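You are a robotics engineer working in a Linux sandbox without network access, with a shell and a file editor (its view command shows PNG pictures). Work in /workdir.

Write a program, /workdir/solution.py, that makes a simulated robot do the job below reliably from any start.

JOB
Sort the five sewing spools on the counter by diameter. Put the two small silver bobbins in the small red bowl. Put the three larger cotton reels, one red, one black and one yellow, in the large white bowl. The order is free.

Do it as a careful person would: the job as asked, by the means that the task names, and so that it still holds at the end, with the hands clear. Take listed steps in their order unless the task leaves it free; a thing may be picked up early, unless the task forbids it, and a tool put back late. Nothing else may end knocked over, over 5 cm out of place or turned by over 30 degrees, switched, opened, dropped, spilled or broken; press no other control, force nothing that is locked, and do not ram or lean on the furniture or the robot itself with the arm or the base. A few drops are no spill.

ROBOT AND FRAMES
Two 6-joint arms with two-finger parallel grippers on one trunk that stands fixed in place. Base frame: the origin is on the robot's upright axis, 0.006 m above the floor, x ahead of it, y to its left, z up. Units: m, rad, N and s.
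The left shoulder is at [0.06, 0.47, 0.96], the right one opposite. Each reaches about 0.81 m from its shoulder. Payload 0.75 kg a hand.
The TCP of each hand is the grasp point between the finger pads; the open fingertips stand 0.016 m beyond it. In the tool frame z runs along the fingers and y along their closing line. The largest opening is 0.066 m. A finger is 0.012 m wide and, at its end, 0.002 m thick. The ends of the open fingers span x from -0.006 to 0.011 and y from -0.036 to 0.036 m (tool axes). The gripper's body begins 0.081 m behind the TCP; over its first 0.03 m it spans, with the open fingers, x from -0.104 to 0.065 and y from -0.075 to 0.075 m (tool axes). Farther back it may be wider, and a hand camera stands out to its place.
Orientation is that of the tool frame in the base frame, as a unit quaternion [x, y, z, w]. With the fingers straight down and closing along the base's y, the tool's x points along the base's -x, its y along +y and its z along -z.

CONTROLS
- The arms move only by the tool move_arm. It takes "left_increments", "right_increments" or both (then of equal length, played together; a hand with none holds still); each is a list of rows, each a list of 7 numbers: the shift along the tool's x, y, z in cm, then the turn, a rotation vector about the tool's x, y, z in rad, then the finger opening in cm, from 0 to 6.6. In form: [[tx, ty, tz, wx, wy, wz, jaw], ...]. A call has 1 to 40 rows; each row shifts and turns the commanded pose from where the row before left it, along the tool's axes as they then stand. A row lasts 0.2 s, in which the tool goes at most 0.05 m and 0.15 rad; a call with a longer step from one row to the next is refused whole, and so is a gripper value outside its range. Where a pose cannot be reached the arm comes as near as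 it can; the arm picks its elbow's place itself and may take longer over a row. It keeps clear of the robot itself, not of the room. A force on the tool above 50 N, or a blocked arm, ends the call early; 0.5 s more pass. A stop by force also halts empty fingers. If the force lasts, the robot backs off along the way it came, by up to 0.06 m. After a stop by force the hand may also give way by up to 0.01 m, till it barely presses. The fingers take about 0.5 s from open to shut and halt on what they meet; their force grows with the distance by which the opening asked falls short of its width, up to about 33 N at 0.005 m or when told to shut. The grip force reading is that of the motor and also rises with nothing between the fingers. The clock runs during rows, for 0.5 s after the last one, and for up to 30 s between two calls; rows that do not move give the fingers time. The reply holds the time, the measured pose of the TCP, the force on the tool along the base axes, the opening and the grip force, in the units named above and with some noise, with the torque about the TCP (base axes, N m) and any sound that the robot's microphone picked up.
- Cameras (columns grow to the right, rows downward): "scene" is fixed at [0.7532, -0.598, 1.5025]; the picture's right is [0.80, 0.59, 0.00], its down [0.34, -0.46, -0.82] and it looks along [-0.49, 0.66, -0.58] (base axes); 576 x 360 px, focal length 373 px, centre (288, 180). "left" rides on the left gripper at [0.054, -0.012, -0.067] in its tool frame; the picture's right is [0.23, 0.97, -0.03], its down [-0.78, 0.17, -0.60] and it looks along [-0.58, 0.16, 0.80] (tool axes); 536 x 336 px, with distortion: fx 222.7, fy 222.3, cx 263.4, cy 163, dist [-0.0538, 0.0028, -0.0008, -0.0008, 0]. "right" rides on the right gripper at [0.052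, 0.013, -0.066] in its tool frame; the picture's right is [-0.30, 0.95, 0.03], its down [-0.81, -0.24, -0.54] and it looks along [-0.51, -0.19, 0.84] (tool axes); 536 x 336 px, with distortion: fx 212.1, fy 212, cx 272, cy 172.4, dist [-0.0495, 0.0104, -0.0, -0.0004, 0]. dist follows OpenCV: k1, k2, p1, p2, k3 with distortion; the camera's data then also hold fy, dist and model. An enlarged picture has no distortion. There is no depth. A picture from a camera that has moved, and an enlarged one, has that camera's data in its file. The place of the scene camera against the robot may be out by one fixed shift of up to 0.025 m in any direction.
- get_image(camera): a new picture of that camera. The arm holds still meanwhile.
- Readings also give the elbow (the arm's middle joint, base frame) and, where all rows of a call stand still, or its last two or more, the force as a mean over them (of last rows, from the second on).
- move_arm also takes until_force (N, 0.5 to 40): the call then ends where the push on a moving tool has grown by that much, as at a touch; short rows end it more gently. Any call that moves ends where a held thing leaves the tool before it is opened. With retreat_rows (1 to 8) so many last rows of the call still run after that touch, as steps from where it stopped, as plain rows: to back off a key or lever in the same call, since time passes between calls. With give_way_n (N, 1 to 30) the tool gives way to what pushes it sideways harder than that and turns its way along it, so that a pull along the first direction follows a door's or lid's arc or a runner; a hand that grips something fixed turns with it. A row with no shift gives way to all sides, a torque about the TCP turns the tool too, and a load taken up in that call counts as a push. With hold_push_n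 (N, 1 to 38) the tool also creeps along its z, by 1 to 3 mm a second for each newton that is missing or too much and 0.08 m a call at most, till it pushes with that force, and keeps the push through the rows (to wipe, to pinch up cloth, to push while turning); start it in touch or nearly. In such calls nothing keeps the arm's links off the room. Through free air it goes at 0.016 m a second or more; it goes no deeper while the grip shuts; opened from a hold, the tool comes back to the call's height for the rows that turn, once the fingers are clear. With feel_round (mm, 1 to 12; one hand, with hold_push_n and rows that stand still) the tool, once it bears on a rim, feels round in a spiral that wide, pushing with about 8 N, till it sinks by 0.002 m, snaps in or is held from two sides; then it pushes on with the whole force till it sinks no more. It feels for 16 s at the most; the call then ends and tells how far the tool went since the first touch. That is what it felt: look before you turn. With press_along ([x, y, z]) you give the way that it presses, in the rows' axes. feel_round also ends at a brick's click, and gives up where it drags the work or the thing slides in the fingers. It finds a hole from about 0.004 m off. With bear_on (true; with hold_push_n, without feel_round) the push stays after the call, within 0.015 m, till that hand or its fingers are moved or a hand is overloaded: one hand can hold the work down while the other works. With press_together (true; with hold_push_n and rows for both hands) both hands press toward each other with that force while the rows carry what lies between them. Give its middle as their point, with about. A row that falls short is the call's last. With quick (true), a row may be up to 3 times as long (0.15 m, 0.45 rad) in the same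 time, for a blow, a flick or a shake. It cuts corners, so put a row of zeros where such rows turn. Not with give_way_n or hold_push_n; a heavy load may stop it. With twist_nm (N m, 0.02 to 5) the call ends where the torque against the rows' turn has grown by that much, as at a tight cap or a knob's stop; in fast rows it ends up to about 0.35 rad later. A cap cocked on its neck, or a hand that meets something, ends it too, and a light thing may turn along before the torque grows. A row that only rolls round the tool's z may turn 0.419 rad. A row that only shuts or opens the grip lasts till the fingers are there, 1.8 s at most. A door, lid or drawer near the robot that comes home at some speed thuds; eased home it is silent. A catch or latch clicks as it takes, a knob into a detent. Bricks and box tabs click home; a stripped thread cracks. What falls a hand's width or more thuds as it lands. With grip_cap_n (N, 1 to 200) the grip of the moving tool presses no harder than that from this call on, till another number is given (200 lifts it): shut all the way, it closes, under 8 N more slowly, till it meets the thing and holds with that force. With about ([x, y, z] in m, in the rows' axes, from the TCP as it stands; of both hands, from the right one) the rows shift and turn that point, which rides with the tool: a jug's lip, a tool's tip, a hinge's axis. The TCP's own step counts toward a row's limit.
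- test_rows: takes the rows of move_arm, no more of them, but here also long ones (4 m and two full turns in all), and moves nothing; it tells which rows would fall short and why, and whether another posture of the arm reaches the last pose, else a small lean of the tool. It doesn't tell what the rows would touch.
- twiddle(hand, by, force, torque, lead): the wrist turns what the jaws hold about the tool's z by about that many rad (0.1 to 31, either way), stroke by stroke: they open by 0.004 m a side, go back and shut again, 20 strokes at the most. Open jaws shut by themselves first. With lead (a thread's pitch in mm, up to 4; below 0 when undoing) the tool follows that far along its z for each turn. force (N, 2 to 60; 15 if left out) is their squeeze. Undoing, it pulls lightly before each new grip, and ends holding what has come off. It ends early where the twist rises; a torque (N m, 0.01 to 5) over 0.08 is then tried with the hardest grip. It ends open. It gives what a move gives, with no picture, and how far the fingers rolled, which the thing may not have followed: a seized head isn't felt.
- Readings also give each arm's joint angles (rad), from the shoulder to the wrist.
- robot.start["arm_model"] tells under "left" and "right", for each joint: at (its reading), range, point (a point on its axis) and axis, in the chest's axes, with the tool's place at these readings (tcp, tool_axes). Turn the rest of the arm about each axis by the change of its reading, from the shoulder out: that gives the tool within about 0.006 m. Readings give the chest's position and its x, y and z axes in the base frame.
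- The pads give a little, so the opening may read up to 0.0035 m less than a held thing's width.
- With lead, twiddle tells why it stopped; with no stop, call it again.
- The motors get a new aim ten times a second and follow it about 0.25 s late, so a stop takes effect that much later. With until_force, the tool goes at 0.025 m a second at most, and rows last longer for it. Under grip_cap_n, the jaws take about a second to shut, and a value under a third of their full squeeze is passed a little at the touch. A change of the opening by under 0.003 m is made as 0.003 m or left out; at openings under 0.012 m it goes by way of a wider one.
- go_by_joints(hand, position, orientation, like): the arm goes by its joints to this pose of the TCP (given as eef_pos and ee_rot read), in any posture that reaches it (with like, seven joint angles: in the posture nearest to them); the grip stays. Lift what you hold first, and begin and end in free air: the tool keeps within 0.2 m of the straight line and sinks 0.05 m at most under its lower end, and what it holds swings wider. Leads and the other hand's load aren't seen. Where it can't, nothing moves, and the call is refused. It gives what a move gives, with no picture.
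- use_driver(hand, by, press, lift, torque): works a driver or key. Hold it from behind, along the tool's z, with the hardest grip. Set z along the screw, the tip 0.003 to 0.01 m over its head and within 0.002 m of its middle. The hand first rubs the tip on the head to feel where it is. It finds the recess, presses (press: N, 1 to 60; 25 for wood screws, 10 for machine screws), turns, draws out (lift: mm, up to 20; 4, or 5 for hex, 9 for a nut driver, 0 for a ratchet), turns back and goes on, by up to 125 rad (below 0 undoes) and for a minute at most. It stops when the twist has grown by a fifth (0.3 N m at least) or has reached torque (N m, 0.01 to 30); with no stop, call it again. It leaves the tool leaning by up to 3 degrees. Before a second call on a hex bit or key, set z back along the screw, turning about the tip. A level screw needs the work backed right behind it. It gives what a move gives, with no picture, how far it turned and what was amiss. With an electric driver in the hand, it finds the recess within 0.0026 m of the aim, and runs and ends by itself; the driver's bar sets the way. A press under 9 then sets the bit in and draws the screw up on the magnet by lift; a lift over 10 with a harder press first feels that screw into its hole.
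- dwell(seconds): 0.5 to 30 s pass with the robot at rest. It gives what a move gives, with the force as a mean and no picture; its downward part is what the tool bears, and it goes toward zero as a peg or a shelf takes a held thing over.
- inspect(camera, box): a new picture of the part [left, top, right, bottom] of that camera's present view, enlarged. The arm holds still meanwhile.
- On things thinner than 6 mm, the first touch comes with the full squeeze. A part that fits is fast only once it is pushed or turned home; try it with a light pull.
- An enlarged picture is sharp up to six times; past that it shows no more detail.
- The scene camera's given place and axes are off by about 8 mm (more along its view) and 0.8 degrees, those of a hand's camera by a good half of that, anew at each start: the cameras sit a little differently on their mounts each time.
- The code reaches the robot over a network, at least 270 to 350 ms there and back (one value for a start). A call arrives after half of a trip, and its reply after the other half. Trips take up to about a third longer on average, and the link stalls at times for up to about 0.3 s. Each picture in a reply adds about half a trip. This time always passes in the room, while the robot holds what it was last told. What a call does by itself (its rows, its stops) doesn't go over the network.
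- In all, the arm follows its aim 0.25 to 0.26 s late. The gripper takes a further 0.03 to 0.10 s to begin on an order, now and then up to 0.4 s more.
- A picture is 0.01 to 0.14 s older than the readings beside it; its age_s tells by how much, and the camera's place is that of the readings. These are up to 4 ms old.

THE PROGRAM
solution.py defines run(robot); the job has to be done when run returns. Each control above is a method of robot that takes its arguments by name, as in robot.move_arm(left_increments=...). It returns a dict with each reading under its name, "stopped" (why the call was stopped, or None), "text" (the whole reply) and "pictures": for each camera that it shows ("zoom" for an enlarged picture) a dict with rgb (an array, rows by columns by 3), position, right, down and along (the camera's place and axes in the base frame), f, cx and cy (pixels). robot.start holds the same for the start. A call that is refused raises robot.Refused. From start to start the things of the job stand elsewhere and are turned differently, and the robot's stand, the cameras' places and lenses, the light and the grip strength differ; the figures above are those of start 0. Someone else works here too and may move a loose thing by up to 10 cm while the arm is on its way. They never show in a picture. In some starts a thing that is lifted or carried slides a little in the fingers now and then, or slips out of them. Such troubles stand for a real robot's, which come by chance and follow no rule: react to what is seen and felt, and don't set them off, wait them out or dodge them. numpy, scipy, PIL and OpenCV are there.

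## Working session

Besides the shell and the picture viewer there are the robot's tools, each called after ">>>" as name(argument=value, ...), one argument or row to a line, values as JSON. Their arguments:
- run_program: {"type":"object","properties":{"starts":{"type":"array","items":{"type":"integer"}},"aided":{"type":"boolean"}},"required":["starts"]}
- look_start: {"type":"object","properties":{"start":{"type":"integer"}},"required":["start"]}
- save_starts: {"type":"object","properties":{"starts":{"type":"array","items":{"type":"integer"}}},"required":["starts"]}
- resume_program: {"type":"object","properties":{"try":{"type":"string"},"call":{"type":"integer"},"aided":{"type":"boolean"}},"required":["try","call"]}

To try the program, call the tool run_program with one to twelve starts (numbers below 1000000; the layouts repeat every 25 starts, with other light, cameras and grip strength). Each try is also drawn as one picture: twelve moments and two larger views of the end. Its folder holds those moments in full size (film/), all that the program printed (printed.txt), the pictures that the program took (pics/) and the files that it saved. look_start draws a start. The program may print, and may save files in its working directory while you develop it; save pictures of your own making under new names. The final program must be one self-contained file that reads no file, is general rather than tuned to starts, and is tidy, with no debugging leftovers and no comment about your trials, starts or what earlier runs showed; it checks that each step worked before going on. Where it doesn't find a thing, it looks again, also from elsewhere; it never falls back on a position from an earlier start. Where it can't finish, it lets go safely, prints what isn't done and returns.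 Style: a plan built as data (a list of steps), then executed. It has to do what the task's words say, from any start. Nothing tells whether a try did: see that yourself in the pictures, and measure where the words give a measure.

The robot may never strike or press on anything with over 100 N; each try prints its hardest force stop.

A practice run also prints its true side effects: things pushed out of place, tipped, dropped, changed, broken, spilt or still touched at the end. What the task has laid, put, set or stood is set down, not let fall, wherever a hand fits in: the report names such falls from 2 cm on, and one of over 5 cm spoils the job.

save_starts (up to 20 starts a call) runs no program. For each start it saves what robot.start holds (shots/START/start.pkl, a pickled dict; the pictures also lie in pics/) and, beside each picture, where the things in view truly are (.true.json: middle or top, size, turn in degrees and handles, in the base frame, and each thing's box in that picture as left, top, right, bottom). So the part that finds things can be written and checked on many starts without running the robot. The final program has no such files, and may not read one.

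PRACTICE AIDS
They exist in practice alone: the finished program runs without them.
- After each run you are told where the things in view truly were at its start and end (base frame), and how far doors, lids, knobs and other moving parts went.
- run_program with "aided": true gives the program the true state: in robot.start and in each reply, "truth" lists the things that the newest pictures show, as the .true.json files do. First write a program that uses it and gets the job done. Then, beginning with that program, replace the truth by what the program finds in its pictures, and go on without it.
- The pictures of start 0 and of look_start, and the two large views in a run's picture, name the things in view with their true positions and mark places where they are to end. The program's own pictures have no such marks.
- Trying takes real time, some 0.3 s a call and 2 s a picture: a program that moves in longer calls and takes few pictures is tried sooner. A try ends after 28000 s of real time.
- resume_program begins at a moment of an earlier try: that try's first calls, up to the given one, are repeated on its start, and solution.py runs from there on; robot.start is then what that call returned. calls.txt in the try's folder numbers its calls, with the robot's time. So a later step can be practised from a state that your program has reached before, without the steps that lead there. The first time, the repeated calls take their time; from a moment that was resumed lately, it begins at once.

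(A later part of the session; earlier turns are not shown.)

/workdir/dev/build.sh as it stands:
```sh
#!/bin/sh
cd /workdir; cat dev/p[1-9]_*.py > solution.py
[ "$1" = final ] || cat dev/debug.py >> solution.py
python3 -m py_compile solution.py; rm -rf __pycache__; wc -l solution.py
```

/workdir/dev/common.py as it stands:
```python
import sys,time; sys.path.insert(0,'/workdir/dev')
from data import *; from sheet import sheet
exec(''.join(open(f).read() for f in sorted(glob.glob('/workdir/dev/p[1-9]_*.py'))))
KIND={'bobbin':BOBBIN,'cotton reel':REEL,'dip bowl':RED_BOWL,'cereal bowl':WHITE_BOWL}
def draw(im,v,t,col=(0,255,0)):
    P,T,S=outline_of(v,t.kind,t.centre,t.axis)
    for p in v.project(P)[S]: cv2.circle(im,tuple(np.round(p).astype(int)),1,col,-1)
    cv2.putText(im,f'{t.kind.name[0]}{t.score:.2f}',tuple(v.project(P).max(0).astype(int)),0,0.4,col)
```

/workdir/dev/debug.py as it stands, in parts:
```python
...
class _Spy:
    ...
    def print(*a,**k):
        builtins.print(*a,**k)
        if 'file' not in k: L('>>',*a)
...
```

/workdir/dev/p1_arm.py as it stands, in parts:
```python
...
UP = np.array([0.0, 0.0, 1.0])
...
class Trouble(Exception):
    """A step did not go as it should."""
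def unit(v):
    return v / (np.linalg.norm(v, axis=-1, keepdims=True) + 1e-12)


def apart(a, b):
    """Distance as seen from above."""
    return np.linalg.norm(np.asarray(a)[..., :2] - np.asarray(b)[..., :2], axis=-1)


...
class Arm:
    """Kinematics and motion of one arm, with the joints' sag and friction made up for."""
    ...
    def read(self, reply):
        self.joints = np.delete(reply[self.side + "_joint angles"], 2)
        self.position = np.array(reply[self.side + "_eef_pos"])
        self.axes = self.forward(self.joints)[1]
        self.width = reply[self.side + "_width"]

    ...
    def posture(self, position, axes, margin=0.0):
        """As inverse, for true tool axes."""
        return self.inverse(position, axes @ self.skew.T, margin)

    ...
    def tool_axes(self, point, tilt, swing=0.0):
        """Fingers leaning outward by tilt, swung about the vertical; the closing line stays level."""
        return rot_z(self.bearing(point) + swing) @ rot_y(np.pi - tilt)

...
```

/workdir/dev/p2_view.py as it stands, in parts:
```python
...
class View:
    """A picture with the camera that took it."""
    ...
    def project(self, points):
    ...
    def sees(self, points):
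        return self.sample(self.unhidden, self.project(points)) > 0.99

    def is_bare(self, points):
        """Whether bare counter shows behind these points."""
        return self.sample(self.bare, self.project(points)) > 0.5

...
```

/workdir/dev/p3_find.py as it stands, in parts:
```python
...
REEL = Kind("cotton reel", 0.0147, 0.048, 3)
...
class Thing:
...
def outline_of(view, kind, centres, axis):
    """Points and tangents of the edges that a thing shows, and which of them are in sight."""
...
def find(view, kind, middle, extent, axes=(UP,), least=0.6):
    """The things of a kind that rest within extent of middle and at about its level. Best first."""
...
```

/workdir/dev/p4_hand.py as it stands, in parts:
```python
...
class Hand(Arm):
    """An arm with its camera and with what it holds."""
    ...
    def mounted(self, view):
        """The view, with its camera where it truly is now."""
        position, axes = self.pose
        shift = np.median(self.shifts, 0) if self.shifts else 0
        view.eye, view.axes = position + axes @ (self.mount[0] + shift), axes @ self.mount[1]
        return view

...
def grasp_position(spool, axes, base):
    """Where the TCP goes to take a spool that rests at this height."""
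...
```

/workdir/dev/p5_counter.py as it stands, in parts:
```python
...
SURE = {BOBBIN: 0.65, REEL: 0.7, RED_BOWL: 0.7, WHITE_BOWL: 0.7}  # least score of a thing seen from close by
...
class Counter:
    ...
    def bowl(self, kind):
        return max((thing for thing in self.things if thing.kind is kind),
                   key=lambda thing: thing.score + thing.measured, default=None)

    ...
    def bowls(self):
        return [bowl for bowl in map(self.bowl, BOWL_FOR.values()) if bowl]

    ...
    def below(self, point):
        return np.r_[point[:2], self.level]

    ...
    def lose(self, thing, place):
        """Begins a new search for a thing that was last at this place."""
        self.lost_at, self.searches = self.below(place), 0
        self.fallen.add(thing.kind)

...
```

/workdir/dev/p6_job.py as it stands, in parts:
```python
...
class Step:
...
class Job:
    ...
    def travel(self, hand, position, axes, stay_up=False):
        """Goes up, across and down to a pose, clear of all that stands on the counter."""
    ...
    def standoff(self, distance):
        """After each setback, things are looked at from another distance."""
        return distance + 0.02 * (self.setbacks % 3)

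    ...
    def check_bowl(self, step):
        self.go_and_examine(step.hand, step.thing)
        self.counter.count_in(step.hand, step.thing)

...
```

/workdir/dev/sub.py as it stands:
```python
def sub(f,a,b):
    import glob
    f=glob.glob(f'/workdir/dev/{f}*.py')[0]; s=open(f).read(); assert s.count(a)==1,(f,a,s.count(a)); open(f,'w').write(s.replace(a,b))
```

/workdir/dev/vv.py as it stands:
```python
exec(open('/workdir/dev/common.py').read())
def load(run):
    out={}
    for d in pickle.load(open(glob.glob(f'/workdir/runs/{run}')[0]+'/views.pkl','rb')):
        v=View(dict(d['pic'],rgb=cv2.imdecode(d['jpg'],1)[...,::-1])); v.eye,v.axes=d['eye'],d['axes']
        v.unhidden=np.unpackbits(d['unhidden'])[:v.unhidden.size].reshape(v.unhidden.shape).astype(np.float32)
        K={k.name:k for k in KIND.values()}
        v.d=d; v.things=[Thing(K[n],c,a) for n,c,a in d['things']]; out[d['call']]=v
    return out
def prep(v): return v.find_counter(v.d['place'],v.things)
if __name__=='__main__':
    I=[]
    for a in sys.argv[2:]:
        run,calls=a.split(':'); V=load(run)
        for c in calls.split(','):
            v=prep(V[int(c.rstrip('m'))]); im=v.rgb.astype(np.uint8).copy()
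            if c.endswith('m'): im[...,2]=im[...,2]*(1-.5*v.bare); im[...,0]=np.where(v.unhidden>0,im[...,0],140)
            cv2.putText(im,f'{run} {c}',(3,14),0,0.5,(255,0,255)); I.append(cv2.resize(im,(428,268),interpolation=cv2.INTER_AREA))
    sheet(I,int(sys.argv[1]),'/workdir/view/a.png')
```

View /workdir/view/a.png

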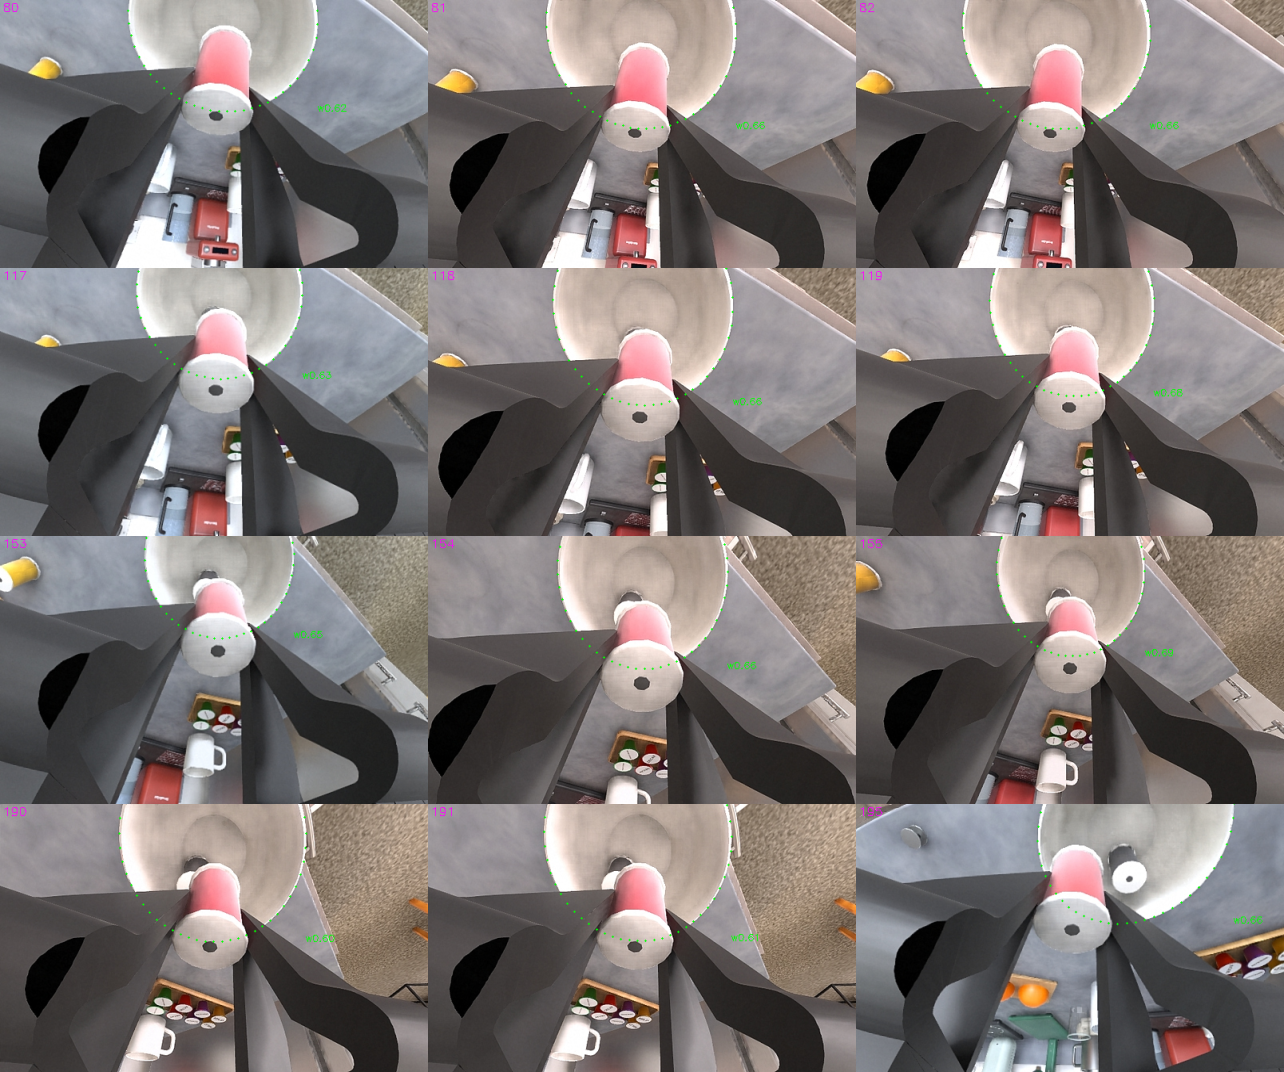

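```bash
cd /workdir && ls runs/*/views.pkl | wc -l; cat > dev/t_bowls2.py <<'E'
exec(open('/workdir/dev/vv.py').read().split("if __name")[0])
from multiprocessing import Pool
def do(run):
    out=[]
    for c,v in load(run).items():
        by=v.d['by']
        if not('glance' in by and 'carry' in by and 'examine' in by): continue
        prep(v); pl=v.d['place'].copy()
        T=[t for t in v.d['truth'] if t['name'] in('dip bowl','cereal bowl')]
        if not T: continue
        u=min(T,key=lambda t:apart(t['centre'],pl)); k=KIND[u['name']]
        for f in find(v,k,pl,.15,least=.25):
            P,Tn,S=outline_of(v,k,f.centre,f.axis); sh=v.sees(P).mean()
            q=f.score*(sh+.25*(1-sh))/sh
            out.append((k.name,apart(f.centre,u['centre'])<.02,f.score,q,sh,1000*(f.centre[2]-f.half_height-pl[2]),np.degrees(np.arccos(f.axis[2])),1000*apart(f.centre,u['centre']),1000*apart(pl,u['centre']),f'{run}:{c}'))
    return out
if __name__=='__main__':
    R=[f.split('/')[-2] for p in sys.argv[1:] for f in sorted(glob.glob(f'/workdir/runs/{p}/views.pkl'))]
    with Pool(2) as p: O=sum(p.map(do,R,1),[])
    for key in sorted({o[:2] for o in O}):
        S=sorted([o[2:] for o in O if o[:2]==key],reverse=not key[1])
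        print(*key,len(S),'med %.2f'%np.median([s[0] for s in S]))
        for s in S[:9]: print('   s%.2f q%.2f share%.2f dz%.0f tilt%.0f err%.0f moved%.0f %s'%s)
E
time python3 dev/t_bowls2.py '01[3-7]_*'
```

```text
45
red bowl True 42 med 0.90
   s0.87 q0.99 share0.65 dz0 tilt1 err3 moved7 013_start2:157
   s0.87 q0.97 share0.69 dz1 tilt1 err3 moved4 014_start14:226
   s0.87 q0.95 share0.73 dz1 tilt0 err2 moved2 017_start64:144
   s0.87 q0.95 share0.75 dz1 tilt1 err4 moved10 016_start16:180
   s0.87 q0.95 share0.73 dz1 tilt1 err5 moved6 014_start16:203
   s0.87 q0.93 share0.79 dz1 tilt1 err5 moved8 013_start29:129
   s0.87 q0.96 share0.71 dz1 tilt0 err3 moved3 017_start64:170
   s0.88 q0.96 share0.73 dz0 tilt0 err3 moved7 014_start14:200
   s0.88 q0.93 share0.81 dz2 tilt1 err3 moved5 013_start11:117
white bowl False 25 med 0.37
   s0.78 q0.92 share0.58 dz6 tilt0 err22 moved24 013_start29:103
   s0.78 q0.93 share0.56 dz8 tilt1 err21 moved4 013_start29:35
   s0.75 q0.93 share0.50 dz7 tilt1 err24 moved13 013_start29:99
   s0.48 q0.88 share0.23 dz7 tilt3 err127 moved1 017_start65:189
   s0.45 q0.51 share0.65 dz1 tilt6 err38 moved2 013_start9:83
   s0.41 q0.47 share0.65 dz9 tilt5 err138 moved6 017_start65:54
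   s0.40 q0.49 share0.54 dz11 tilt8 err139 moved2 014_start14:156
   s0.40 q0.51 share0.48 dz7 tilt7 err152 moved14 013_start9:152
   s0.38 q0.49 share0.46 dz2 tilt1 err142 moved2 014_start16:132
white bowl True 76 med 0.82
   s0.56 q0.86 share0.31 dz2 tilt1 err3 moved1 017_start65:189
   s0.62 q0.97 share0.31 dz2 tilt0 err1 moved0 017_start65:80
   s0.63 q0.95 share0.33 dz2 tilt1 err2 moved0 017_start65:117
   s0.65 q0.94 share0.35 dz2 tilt2 err3 moved1 017_start65:153
   s0.66 q0.92 share0.40 dz-0 tilt1 err1 moved3 015_start23:213
   s0.68 q0.94 share0.40 dz4 tilt1 err1 moved16 015_start23:176
   s0.69 q0.96 share0.40 dz1 tilt1 err1 moved6 017_start65:54
   s0.72 q0.97 share0.42 dz2 tilt0 err1 moved3 017_start68:34
   s0.73 q0.90 share0.52 dz2 tilt0 err5 moved3 015_start23:37
real	0m15.603s
user	0m27.402s
sys	0m2.947s
```

```bash
cd /workdir && cat > /tmp/t.py <<'E'
import sys; sys.path.insert(0,'/workdir/dev')
from vv import *
class R: pass
O={'left':[],'right':[]}
for s in range(40):
    r=R(); r.start=pickle.load(open(f'/workdir/shots/{s}/start.pkl','rb'))
    for k in O:
        a=Arm(r,k); v=View(r.start['pictures'][k])
        m=a.axes.T@(v.eye-a.position); al=a.axes.T@v.axes[:,2]
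        P=v.project(a.position+np.array([[0,0,.016],[-.023,0,.11],[0,0,.08]])@a.axes.T)
        O[k].append([s,*m*1000,np.degrees(np.arctan2(-al[0],al[2])),np.degrees(np.arcsin(al[1])),v.focal[0],*P.ravel()])
for k in O:
    A=np.array(O[k]); print(k); print(A.mean(0)); print(A.std(0)); print(A.min(0)); print(A.max(0)); print(np.sort(A[:,4]))
E
python3 /tmp/t.py; ls runs/017_start65/ runs/017_start65/pics | head -20; python3 dev/vv.py 3 017_start65:14,15,16,43,44,46,47,64,65,66,54,55
```

```text
left
[ 19.5  51.1 -13.5 -66.9  35.5   8.6 203.1 269.3 154.1 263.8 119.7 270.5 107.8]
[11.5  3.4  3.9  1.8  2.6  2.9 19.6 11.8 12.8 10.6 12.4 11.2 13.2]
[  0.   44.8 -20.7 -69.9  31.    4.2 170.2 244.3 126.7 238.6  94.3 243.9  80.8]
[ 39.   56.8  -6.5 -63.7  40.4  13.6 265.4 293.  180.  281.6 139.  289.  128.1]
[31.  31.2 31.7 31.9 31.9 32.  32.1 32.2 32.6 32.8 33.7 33.8 33.9 34.2 34.3 34.9 34.9 35.  35.3 35.8 36.  36.1 36.2 36.2 36.3 36.4 36.6 36.7 36.7 37.6 38.1 38.2 38.3 38.8 38.8 38.8 38.9 39.1 39.6
 40.4]
right
[ 19.5  49.8  14.1 -67.1  36.  -10.  202.3 270.3 149.5 277.5 116.1 270.8 103.8]
[11.5  3.6  3.4  1.7  2.8  2.2 17.3 14.3 12.2 13.2 13.5 13.9 14. ]
[  0.   42.8   7.5 -70.2  30.2 -13.6 174.  246.7 125.5 246.7  82.  240.1  67.8]
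[ 39.   55.8  20.6 -63.8  40.4  -4.8 244.1 308.3 176.9 310.2 141.4 306.2 128.8]
[30.2 30.3 31.2 31.7 32.5 32.8 33.1 33.5 33.6 33.8 33.8 34.2 34.6 35.  35.1 35.2 35.3 35.4 35.5 35.7 35.9 35.9 36.3 36.4 36.4 37.8 38.  38.4 38.4 38.5 38.5 38.7 38.8 39.  39.2 39.5 39.8 39.8 40.1
 40.4]
runs/017_start65/:
calls.txt
film
film.png
log.txt
pics
printed.txt
solution.py
views.pkl

runs/017_start65/pics:
000_left.json
000_left.png
000_right.json
000_right.png
000_scene.json
000_scene.png
004_scene.json
004_scene.png
005_zoom.json
```

View /workdir/view/a.png

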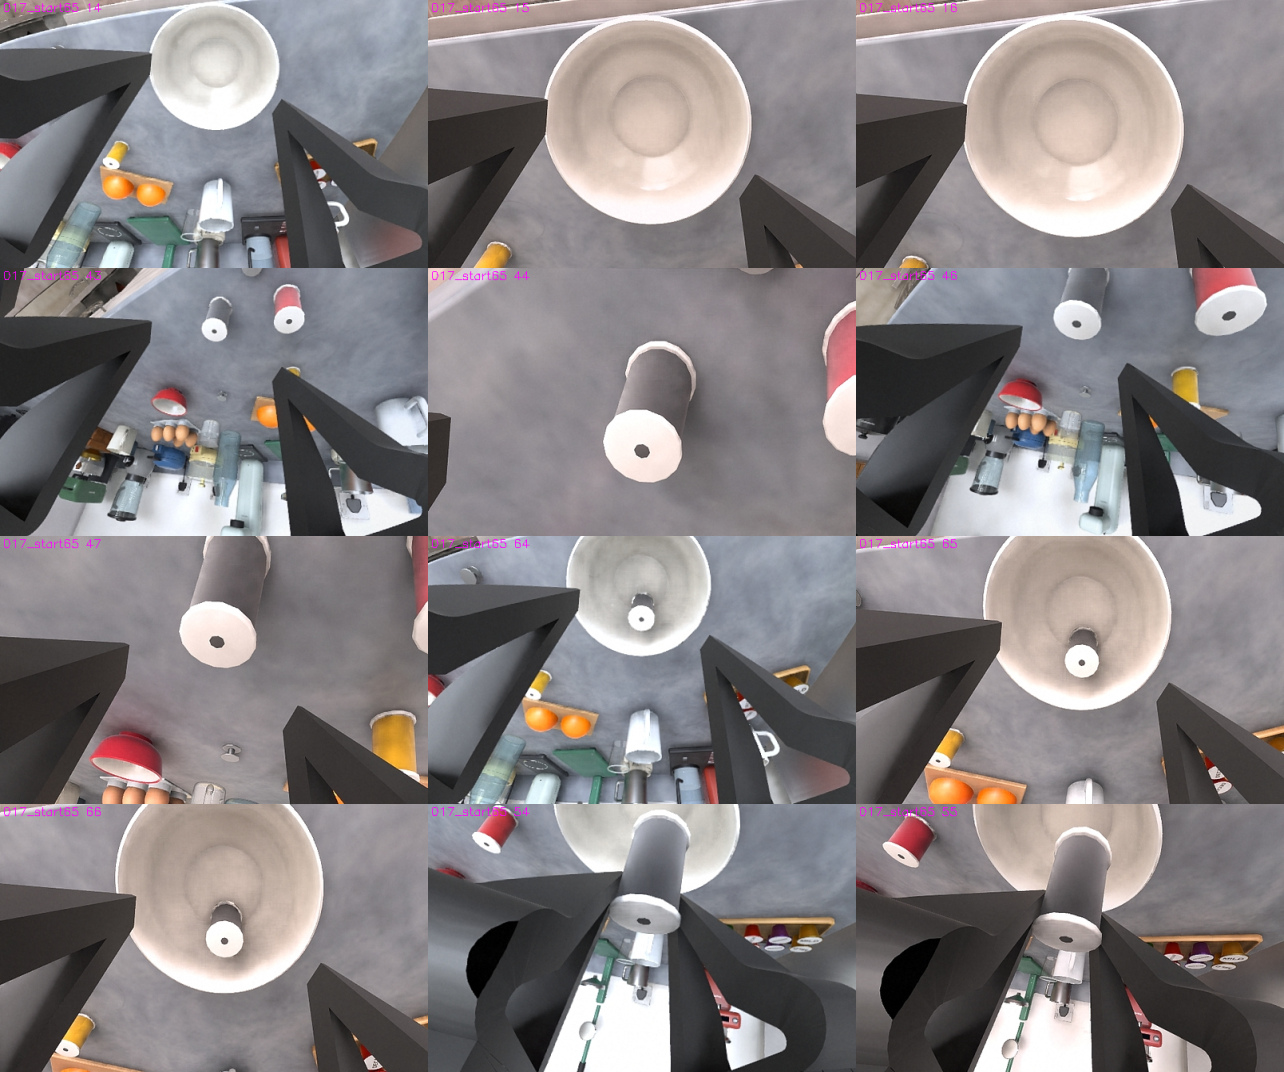

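```bash
cd /workdir && cat > /tmp/t.py <<'E'
import sys; sys.path.insert(0,'/workdir/dev')
from vv import *
import json
class R: pass
O=[]
for s in range(40):
    r=R(); r.start=pickle.load(open(f'/workdir/shots/{s}/start.pkl','rb'))
    for k in ('left','right'):
        h=Hand(r,k); v=h.mounted(h.first_view)
        P=v.project(h.position+np.array([[0,0,.016],[-.023,0,.11],[0,0,.08]])@h.axes.T)
        O.append([s,len(h.shifts),*(1000*h.shifts[0] if h.shifts else [0,0,0]),v.focal[0],*P[:,1]])
A=np.array(O); print(A.mean(0)); print(A.std(0)); print(A.min(0)); print(A.max(0)); print(np.sort(A[:,6]))
j=json.load(open('/workdir/runs/017_start65/pics/000_left.json')); print(j)
V=load('017_start65'); v=V[14]; print(1000*(v.eye-v.d['pic']['position']))
E
python3 /tmp/t.py
```

```text
[ 19.5   1.    0.3  -0.8  -0.5 202.7 152.1 118.1 106.1]
[11.5  0.2  4.   3.   5.3 18.5 13.8 13.4 14.2]
[  0.    0.   -7.9 -10.6 -10.4 170.2 118.7  85.4  72. ]
[ 39.    1.    9.    4.8  16.5 265.4 189.  143.6 133.9]
[118.7 123.1 129.1 130.2 131.9 131.9 133.6 133.7 133.8 136.2 137.6 137.9 138.2 138.4 138.5 138.7 140.7 141.2 141.3 142.8 143.5 143.8 145.3 145.4 145.5 146.  146.7 147.1 147.5 147.5 148.1 148.2 148.7
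 149.7 149.9 150.6 150.6 151.2 151.8 151.9 151.9 152.  152.7 153.3 153.6 154.1 154.3 155.  155.5 155.6 155.7 155.9 157.3 158.  158.  158.3 159.  159.2 159.3 159.4 159.6 159.6 160.1 161.4 161.9 164.2
 164.5 165.8 165.9 166.4 166.5 169.5 171.7 172.2 176.8 177.  177.2 180.9 185.3 189. ]
{'position': [0.2339, 0.0511, 1.2141], 'right': [-0.3442, 0.9387, 0.0219], 'down': [0.7079, 0.2441, 0.6628], 'along': [0.6168, 0.2436, -0.7485], 'f': 217.8, 'cx': 279.0, 'cy': 168.4, 'fy': 217.4, 'dist': [-0.0511, -0.0017, -0.0004, 0.0007, 0], 'model': 'radial', 'age_s': 0.047}
[ 9.4 -1.5 -5.1]
```

```bash
cd /workdir/dev && python3 - <<'E'
from sub import sub
sub('p4','''    def mounted(self, view):
        """The view, with its camera where it truly is now."""
        position, axes = self.pose
''','''    def mounted(self, view, pose=None):
        """The view, with its camera where it truly is now, or would be at another pose."""
        position, axes = pose or self.pose
''')
sub('p4','''    def viewpoint(self, point, distance, swing=0.0):
        """The most upright pose that has this point in the open part of the picture, or None."""
        for tilt in np.radians(np.arange(0, 56, 5)):
            axes = self.tool_axes(point, tilt, swing)
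            position = point - axes @ [-0.1 * distance - 0.012, 0, distance + 0.08 * tilt]
            if self.posture(position, axes, 0.1) is not None:
                return position, axes
        return None
''','''    def framing(self, position, axes, point, margin):
        """This pose, drawn back till the point shows below the picture's top by this share of its height."""
        for pull in np.arange(0, 0.04, 0.004):
            pose = (position + pull * unit(axes[:, 0] * [1, 1, 0]), axes)
            if self.mounted(self.first_view, pose).project(point)[1] > margin * self.first_view.size[1]:
                break
        return pose

    def viewpoint(self, point, distance):
        """The most upright pose that has this point in the open part of the picture, or None."""
        for tilt in np.radians(np.arange(0, 56, 5)):
            axes = self.tool_axes(point, tilt)
            pose = self.framing(point - axes @ [-0.1 * distance - 0.012, 0, distance + 0.08 * tilt], axes, point, 0.3)
            if self.posture(*pose, 0.1) is not None:
                return pose
        return None
''')
sub('p6','''            self.travel(hand, goal + along / along[2] * self.standoff(0.08), release.axes, stay_up=True)
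''','''            outlook = goal + along / along[2] * self.standoff(0.08)
            self.travel(hand, *hand.framing(outlook, release.axes, goal, 0.28), stay_up=True)
''')
sub('p6','''            self.travel(hand, grasp.position + 0.024 * UP - 0.036 * grasp.axes[:, 2], grasp.axes)
''','''            hover = grasp.position + 0.024 * UP - 0.036 * grasp.axes[:, 2]
            self.travel(hand, *hand.framing(hover, grasp.axes, spool.centre, 0.13))
''')
sub('p5','''        kind, place = thing.kind, self.below(thing.centre)
        for reach in (0.015, 0.045):''','''        kind, place = thing.kind, self.below(thing.centre)
        least = SURE[kind] - 0.18 * bool(hand.held)  # a held spool hides much of a bowl
        for reach in (0.015, 0.045):''')
sub('p5','''                    found += find(zoom, kind, place + 0.012 * rise * UP, reach, least=SURE[kind])''','''                    found += find(zoom, kind, place + 0.012 * rise * UP, reach + 0.03, least=least)''')
sub('p5','''self.fallen & {kind}, SURE[kind])''','''self.fallen & {kind}, least)''')
sub('p5','''            self.things.remove(thing)
            if thing.measured or view.is_bare(thing.centre):
                self.lose(thing, expected)
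            else:
                self.mistaken.append(thing)
            raise Trouble(f"the {thing} is not where it was thought to be")
''','''            self.doubt(thing, gone=thing.measured or view.is_bare(thing.centre))
            raise Trouble(f"the {thing} is not where it was thought to be")
''')
sub('p5','''    def merge(self, view, found, keep_within):''','''    def doubt(self, thing, gone):
        """Drops a thing that has gone or never was there; a bowl that has been measured gets a second look first."""
        if thing.kind.inside and thing.measured:
            thing.measured = False
            return
        self.things.remove(thing)
        if gone:
            self.lose(thing, thing.centre)
        else:
            self.mistaken.append(thing)

    def merge(self, view, found, keep_within):''')
sub('p6','''        return [Step(action, hand, hand.spool, hand) for hand in self.hands if hand.held
                for action in ("check_grip", "set_down")]
''','''        """After a setback, a spool that is still held goes back on the counter, clear of the bowls."""
        look = [] if all(bowl.measured for bowl in self.counter.bowls) else ["survey"]
        return [Step(action, hand, hand.spool, hand) for hand in self.hands if hand.held
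                for action in ("check_grip", *look, "set_down")]
''')
sub('p6','''    def check_bowl(self, step):
        self.go_and_examine''','''    def check_bowl(self, step):
        if step.hand.viewpoint(step.thing.top, self.standoff(0.11)) is None:
            self.counter.doubt(step.thing, gone=False)
        self.go_and_examine''')
E
cat > /tmp/t.py <<'E'
import sys; sys.path.insert(0,'/workdir/dev')
from vv import *
class R: pass
O=[]
for s in range(0,40,2):
    r=R(); r.start=pickle.load(open(f'/workdir/shots/{s}/start.pkl','rb'))
    h=Hand(r,'left'); row=[]
    for tilt in np.radians([0,15,30,45,60]):
        p=np.array([.5,.1,.92]); ax=h.tool_axes(p,tilt)
        sp=Thing(REEL,p,UP); g=grasp_position(sp,ax,p[2]-.024); hv=g+.024*UP-.036*ax[:,2]
        a=ax[:,2]
        for pos,pt,m in ((p-ax@[-.023,0,.11+.08*tilt],p,.3),(p+a/a[2]*.08,p,.28),(hv,p,.13)):
            row.append(1000*apart(h.framing(pos,ax,pt,m)[0],pos))
    print(s,np.reshape(row,(-1,3)).T.round().astype(int).tolist())
E
python3 /tmp/t.py
```

```text
0 [[0, 4, 16, 36, 36], [0, 0, 8, 24, 36], [0, 0, 0, 0, 0]]
2 [[0, 4, 16, 36, 36], [0, 0, 4, 24, 36], [0, 0, 0, 0, 0]]
4 [[0, 0, 0, 0, 0], [0, 0, 0, 0, 4], [0, 0, 0, 0, 0]]
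6 [[0, 0, 0, 0, 0], [0, 0, 0, 0, 0], [0, 0, 0, 0, 0]]
8 [[0, 0, 0, 0, 0], [0, 0, 0, 0, 0], [0, 0, 0, 0, 0]]
10 [[0, 8, 24, 36, 36], [0, 4, 8, 32, 36], [0, 0, 0, 0, 0]]
12 [[0, 0, 0, 0, 16], [0, 0, 0, 0, 32], [0, 0, 0, 0, 0]]
14 [[0, 0, 0, 0, 28], [0, 0, 0, 0, 36], [0, 0, 0, 0, 0]]
16 [[0, 0, 8, 32, 36], [0, 0, 4, 16, 36], [0, 0, 0, 0, 0]]
18 [[0, 0, 0, 0, 0], [0, 0, 0, 0, 0], [0, 0, 0, 0, 0]]
20 [[0, 4, 16, 36, 36], [4, 4, 8, 28, 36], [0, 0, 0, 0, 0]]
22 [[0, 0, 0, 0, 24], [0, 0, 0, 0, 36], [0, 0, 0, 0, 0]]
24 [[0, 8, 24, 36, 36], [4, 8, 12, 36, 36], [0, 0, 0, 0, 0]]
26 [[0, 0, 0, 0, 0], [0, 0, 0, 0, 8], [0, 0, 0, 0, 0]]
28 [[0, 0, 8, 32, 36], [0, 0, 0, 8, 36], [0, 0, 0, 0, 0]]
30 [[0, 0, 0, 0, 0], [0, 0, 0, 0, 0], [0, 0, 0, 0, 0]]
32 [[0, 0, 4, 20, 36], [0, 0, 0, 4, 36], [0, 0, 0, 0, 0]]
34 [[0, 0, 0, 0, 0], [0, 0, 0, 0, 0], [0, 0, 0, 0, 0]]
36 [[0, 0, 0, 0, 32], [0, 0, 0, 0, 36], [0, 0, 0, 0, 0]]
38 [[0, 0, 0, 0, 0], [0, 0, 0, 0, 0], [0, 0, 0, 0, 0]]
```

```bash
cd /workdir/dev && python3 - <<'E'
from sub import sub
sub('p4','''pull * unit(axes[:, 0] * [1, 1, 0]), axes)''','''pull * axes[:, 0], axes)''')
sub('p4','''This pose, drawn back till''','''This pose, shifted till''')
sub('p4','''axes, point, 0.3)''','''axes, point, 0.27)''')
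sub('p6','''goal, 0.28)''','''goal, 0.27)''')
E
python3 /tmp/t.py | head -8; ./build.sh
```

```text
0 [[0, 4, 10, 14, 14], [0, 0, 3, 8, 14], [0, 0, 0, 0, 0]]
2 [[0, 4, 10, 14, 14], [0, 0, 3, 8, 14], [0, 0, 0, 0, 0]]
4 [[0, 0, 0, 0, 0], [0, 0, 0, 0, 2], [0, 0, 0, 0, 0]]
6 [[0, 0, 0, 0, 0], [0, 0, 0, 0, 0], [0, 0, 0, 0, 0]]
8 [[0, 0, 0, 0, 0], [0, 0, 0, 0, 0], [0, 0, 0, 0, 0]]
10 [[0, 4, 14, 17, 16], [0, 4, 3, 11, 16], [0, 0, 0, 0, 0]]
12 [[0, 0, 0, 0, 2], [0, 0, 0, 0, 4], [0, 0, 0, 0, 0]]
14 [[0, 0, 0, 0, 4], [0, 0, 0, 0, 6], [0, 0, 0, 0, 0]]
1599 solution.py
```

>>> run_program(
  starts=[65,70,72,73,74,55],
  aided=true,
)

```text
start 65: the program ran to its end; ended at 410 s after 200 calls; force stops 0; side effects: none; picture: runs/018_start65/film.png
truly, at the start (base frame, m): bobbin middle [0.597, -0.179, 0.906], turned 81.0 degrees; dip bowl middle [0.548, -0.289, 0.921], turned -155.0 degrees; bobbin middle [0.405, -0.009, 0.906], turned 53.0 degrees; cotton reel middle [0.457, 0.008, 0.924], turned 93.0 degrees; cereal bowl middle [0.468, 0.198, 0.93], turned 105.0 degrees; cotton reel middle [0.474, -0.114, 0.924], turned -3.0 degrees; cotton reel middle [0.587, -0.025, 0.924], turned -100.0 degrees
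truly, at the end (base frame, m): bobbin middle [0.54, -0.292, 0.913], turned 71.0 degrees; dip bowl middle [0.548, -0.288, 0.921], turned -155.0 degrees; bobbin middle [0.561, -0.283, 0.913], turned 17.0 degrees; cotton reel middle [0.456, 0.18, 0.931], turned 149.0 degrees; cereal bowl middle [0.468, 0.198, 0.93], turned 105.0 degrees; cotton reel middle [0.488, 0.196, 0.931], turned 36.0 degrees; cotton reel middle [0.46, 0.217, 0.931], turned -87.0 degrees; egg middle [0.67, -0.498, 0.937], turned 180.0 degrees; egg middle [0.679, -0.446, 0.936], turned 130.0 degrees
truly, parts that move: baking cabinet top drawer slides from 0 (shut) to 420 (open) mm: 39.3 at the start, 39.3 to 39.3 on the way, 39.3 at the end
calls 200 clock 409.9 cpu 87

start 70: the program ran to its end; ended at 417 s after 179 calls; force stops 0; side effects: none; picture: runs/018_start70/film.png
truly, at the start (base frame, m): bobbin middle [0.39, 0.033, 0.908], turned -105.0 degrees; dip bowl middle [0.453, -0.093, 0.923], turned -173.0 degrees; bobbin middle [0.439, 0.107, 0.908], turned 18.0 degrees; cotton reel middle [0.539, 0.07, 0.926], turned -5.0 degrees; cereal bowl middle [0.378, 0.289, 0.932], turned 97.0 degrees; cotton reel middle [0.435, 0.042, 0.926], turned 139.0 degrees; cotton reel middle [0.595, 0.2, 0.926], turned 1.0 degrees; egg middle [0.469, -0.34, 0.939], turned 127.0 degrees; egg middle [0.541, -0.364, 0.939], turned -132.0 degrees; egg middle [0.517, -0.316, 0.938], turned 77.0 degrees; batter jug middle [0.58, -0.524, 0.952], turned 114.0 degrees; egg tray middle [0.529, -0.34, 0.91], turned -152.0 degrees; egg middle [0.588, -0.34, 0.939], turned 178.0 degrees; egg middle [0.564, -0.291, 0.938], turned 25.0 degrees; milk jug middle [0.644, 0.326,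 0.95], turned -173.0 degrees
truly, at the end (base frame, m): bobbin middle [0.462, -0.084, 0.927], turned -119.0 degrees; dip bowl middle [0.453, -0.092, 0.923], turned -172.0 degrees; bobbin middle [0.46, -0.085, 0.915], turned -37.0 degrees; cotton reel middle [0.368, 0.309, 0.933], turned -24.0 degrees; cereal bowl middle [0.378, 0.289, 0.932], turned 97.0 degrees; cotton reel middle [0.398, 0.289, 0.933], turned 160.0 degrees; cotton reel middle [0.369, 0.268, 0.933], turned 35.0 degrees; egg middle [0.469, -0.34, 0.939], turned 127.0 degrees; egg middle [0.541, -0.364, 0.939], turned -132.0 degrees; egg middle [0.517, -0.316, 0.938], turned 77.0 degrees; batter jug middle [0.58, -0.524, 0.952], turned 114.0 degrees; egg tray middle [0.529, -0.34, 0.91], turned -152.0 degrees; egg middle [0.588, -0.34, 0.939], turned 178.0 degrees; egg middle [0.564, -0.291, 0.938], turned 25.0 degrees; milk jug middle [0.644, 0.326, 0.95], turned -173.0 degrees
truly, parts that move: baking cabinet top drawer slides from 0 (shut) to 420 (open) mm: 0 at the start, 0 to 0 on the way, 0 at the end; milk frother start button slides from 0 (shut) to 2 (open) mm: -0 at the start, -0 to -0 on the way, -0 at the end
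Step pick failed: the cotton reel is not where it was thought to be.
calls 179 clock 416.9 cpu 132

start 72: the program ran to its end; ended at 614 s after 237 calls; force stops 0; side effects: none; picture: runs/018_start72/film.png
truly, at the start (base frame, m): bobbin middle [0.46, -0.191, 0.909], turned 96.0 degrees; dip bowl middle [0.409, -0.303, 0.923], turned -102.0 degrees; bobbin middle [0.57, 0.105, 0.909], turned -113.0 degrees; cotton reel middle [0.572, -0.009, 0.927], turned 15.0 degrees; cereal bowl middle [0.45, 0.352, 0.932], turned 30.0 degrees; cotton reel middle [0.551, -0.049, 0.927], turned 149.0 degrees; cotton reel middle [0.338, 0.04, 0.927], turned -179.0 degrees; small water jug middle [0.596, -0.251, 0.938], turned -168.0 degrees; milk jug middle [0.616, 0.207, 0.95], turned -129.0 degrees; egg middle [0.526, -0.382, 0.939], turned 131.0 degrees; egg middle [0.566, -0.345, 0.94], turned -76.0 degrees
truly, at the end (base frame, m): bobbin middle [0.423, -0.291, 0.916], turned 87.0 degrees; dip bowl middle [0.412, -0.298, 0.923], turned -100.0 degrees; bobbin middle [0.406, -0.305, 0.916], turned -166.0 degrees; cotton reel middle [0.435, 0.367, 0.934], turned 64.0 degrees; cereal bowl middle [0.453, 0.352, 0.932], turned 31.0 degrees; cotton reel middle [0.446, 0.332, 0.934], turned -109.0 degrees; cotton reel middle [0.472, 0.357, 0.934], turned -131.0 degrees; egg middle [0.526, -0.382, 0.939], turned 131.0 degrees; egg middle [0.562, -0.42, 0.939], turned -177.0 degrees; egg middle [0.566, -0.345, 0.94], turned -76.0 degrees; egg middle [0.599, -0.459, 0.939], turned -127.0 degrees; egg middle [0.602, -0.383, 0.94], turned -26.0 degrees; egg tray middle [0.583, -0.402, 0.911], turned -46.0 degrees; batter jug middle [0.595,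 -0.589, 0.953], turned 115.0 degrees; decaf pod middle [0.648, 0.421, 0.922], turned 165.0 degrees; intense pod middle [0.652, 0.467, 0.922], turned 125.0 degrees
truly, parts that move: baking cabinet top drawer slides from 0 (shut) to 420 (open) mm: 0 at the start, 0 to 0 on the way, 0 at the end; milk frother start button slides from 0 (shut) to 2 (open) mm: -0 at the start, -0 to -0 on the way, -0 at the end
Step pick failed: the cotton reel is not where it was thought to be.
Step set_down failed: the right arm does not reach there.
calls 237 clock 614.1 cpu 205

start 73: the program ran to its end; ended at 415 s after 192 calls; force stops 0; side effects: none; picture: runs/018_start73/film.png
truly, at the start (base frame, m): bobbin middle [0.486, -0.173, 0.915], turned 156.0 degrees; dip bowl middle [0.491, -0.279, 0.929], turned -39.0 degrees; bobbin middle [0.464, -0.091, 0.915], turned -141.0 degrees; cotton reel middle [0.559, -0.188, 0.933], turned -115.0 degrees; cereal bowl middle [0.478, 0.135, 0.939], turned 76.0 degrees; cotton reel middle [0.551, -0.054, 0.933], turned 6.0 degrees; cotton reel middle [0.478, -0.039, 0.933], turned 89.0 degrees; mild pod middle [0.614, 0.354, 0.928], turned 137.0 degrees; fridge door middle [0.451, 0.848, 1.261], turned to 0.0 degrees (shut 0.0, open 112.0); mild pod middle [0.646, 0.388, 0.928], turned -63.0 degrees; orange half middle [0.669, -0.199, 0.934], turned 54.0 degrees; intense pod middle [0.648, 0.323, 0.928], turned 177.0 degrees
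truly, at the end (base frame, m): bobbin middle [0.497, -0.275, 0.922], turned 133.0 degrees; dip bowl middle [0.486, -0.28, 0.929], turned -42.0 degrees; bobbin middle [0.477, -0.283, 0.922], turned -166.0 degrees; cotton reel middle [0.5, 0.131, 0.94], turned -35.0 degrees; cereal bowl middle [0.478, 0.135, 0.939], turned 76.0 degrees; cotton reel middle [0.471, 0.154, 0.94], turned 32.0 degrees; cotton reel middle [0.469, 0.119, 0.94], turned 141.0 degrees; egg middle [0.618, -0.542, 0.945], turned 154.0 degrees; mild pod middle [0.614, 0.354, 0.928], turned 137.0 degrees; egg middle [0.649, -0.498, 0.945], turned 104.0 degrees; fridge door middle [0.451, 0.848, 1.261], turned to 0.0 degrees (shut 0.0, open 112.0); mild pod middle [0.646, 0.388, 0.928], turned -63.0 degrees; egg middle [0.68, -0.455, 0.945], turned 52.0 degrees; intense pod middle [0.648, 0.323, 0.928], turned 177.0 degrees; egg tray middle [0.671, -0.515, 0.917], turned -126.0 degrees
truly, parts that move: fridge door turns from 0 (shut) to 112 (open) degrees: 0 at the start, 0 to 0 on the way, 0 at the end; baking cabinet top drawer slides from 0 (shut) to 420 (open) mm: 0 at the start, 0 to 0 on the way, 0 at the end
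calls 192 clock 414.9 cpu 101

start 74: the program ran to its end; ended at 483 s after 214 calls; force stops 0; side effects: none; picture: runs/018_start74/film.png
truly, at the start (base frame, m): bobbin middle [0.459, -0.049, 0.921], turned -61.0 degrees; dip bowl middle [0.551, -0.207, 0.936], turned -49.0 degrees; bobbin middle [0.428, 0.188, 0.921], turned 169.0 degrees; cotton reel middle [0.559, -0.037, 0.939], turned 23.0 degrees; cereal bowl middle [0.519, 0.376, 0.945], turned -8.0 degrees; cotton reel middle [0.464, 0.068, 0.939], turned 134.0 degrees; cotton reel middle [0.611, 0.041, 0.939], turned -130.0 degrees
truly, at the end (base frame, m): bobbin middle [0.548, -0.21, 0.929], turned -65.0 degrees; dip bowl middle [0.553, -0.206, 0.936], turned -48.0 degrees; bobbin middle [0.563, -0.199, 0.928], turned 136.0 degrees; cotton reel middle [0.515, 0.355, 0.946], turned 111.0 degrees; cereal bowl middle [0.519, 0.376, 0.945], turned -8.0 degrees; cotton reel middle [0.539, 0.382, 0.946], turned 162.0 degrees; cotton reel middle [0.507, 0.385, 0.946], turned 179.0 degrees; mild pod middle [0.609, 0.54, 0.934], turned 109.0 degrees; intense pod middle [0.624, 0.496, 0.934], turned 149.0 degrees; decaf pod middle [0.639, 0.453, 0.934], turned -171.0 degrees; single origin pod middle [0.654, 0.41, 0.934], turned -131.0 degrees; mild pod middle [0.652, 0.555, 0.934], turned -91.0 degrees; pod tray middle [0.653, 0.482, 0.921], turned -71.0 degrees; egg middle [0.669, -0.402, 0.952], turned -162.0 degrees; intense pod middle [0.667, 0.512, 0.934], turned -51.0 degrees; egg middle [0.662, -0.349, 0.951], turned 148.0 degrees
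truly, parts that move: baking cabinet top drawer slides from 0 (shut) to 420 (open) mm: 74.7 at the start, 74.7 to 74.7 on the way, 74.7 at the end
calls 214 clock 483.1 cpu 108

start 55: the program ran to its end; ended at 474 s after 221 calls; force stops 0; side effects: none; picture: runs/018_start55/film.png
truly, at the start (base frame, m): bobbin middle [0.546, -0.151, 0.92], turned -5.0 degrees; dip bowl middle [0.587, -0.241, 0.935], turned -101.0 degrees; bobbin middle [0.49, 0.095, 0.92], turned -127.0 degrees; cotton reel middle [0.684, -0.083, 0.938], turned -42.0 degrees; cereal bowl middle [0.517, 0.214, 0.944], turned -178.0 degrees; cotton reel middle [0.592, 0.078, 0.938], turned -163.0 degrees; cotton reel middle [0.641, -0.152, 0.938], turned 63.0 degrees
truly, at the end (base frame, m): bobbin middle [0.575, -0.25, 0.927], turned 43.0 degrees; dip bowl middle [0.58, -0.244, 0.935], turned -102.0 degrees; bobbin middle [0.593, -0.24, 0.927], turned 142.0 degrees; cotton reel middle [0.51, 0.233, 0.945], turned -32.0 degrees; cereal bowl middle [0.519, 0.213, 0.944], turned -179.0 degrees; cotton reel middle [0.512, 0.196, 0.945], turned -89.0 degrees; cotton reel middle [0.541, 0.213, 0.945], turned 98.0 degrees
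truly, parts that move: baking cabinet top drawer slides from 0 (shut) to 420 (open) mm: 0 at the start, 0 to 0 on the way, 0 at the end
calls 221 clock 473.8 cpu 117
```

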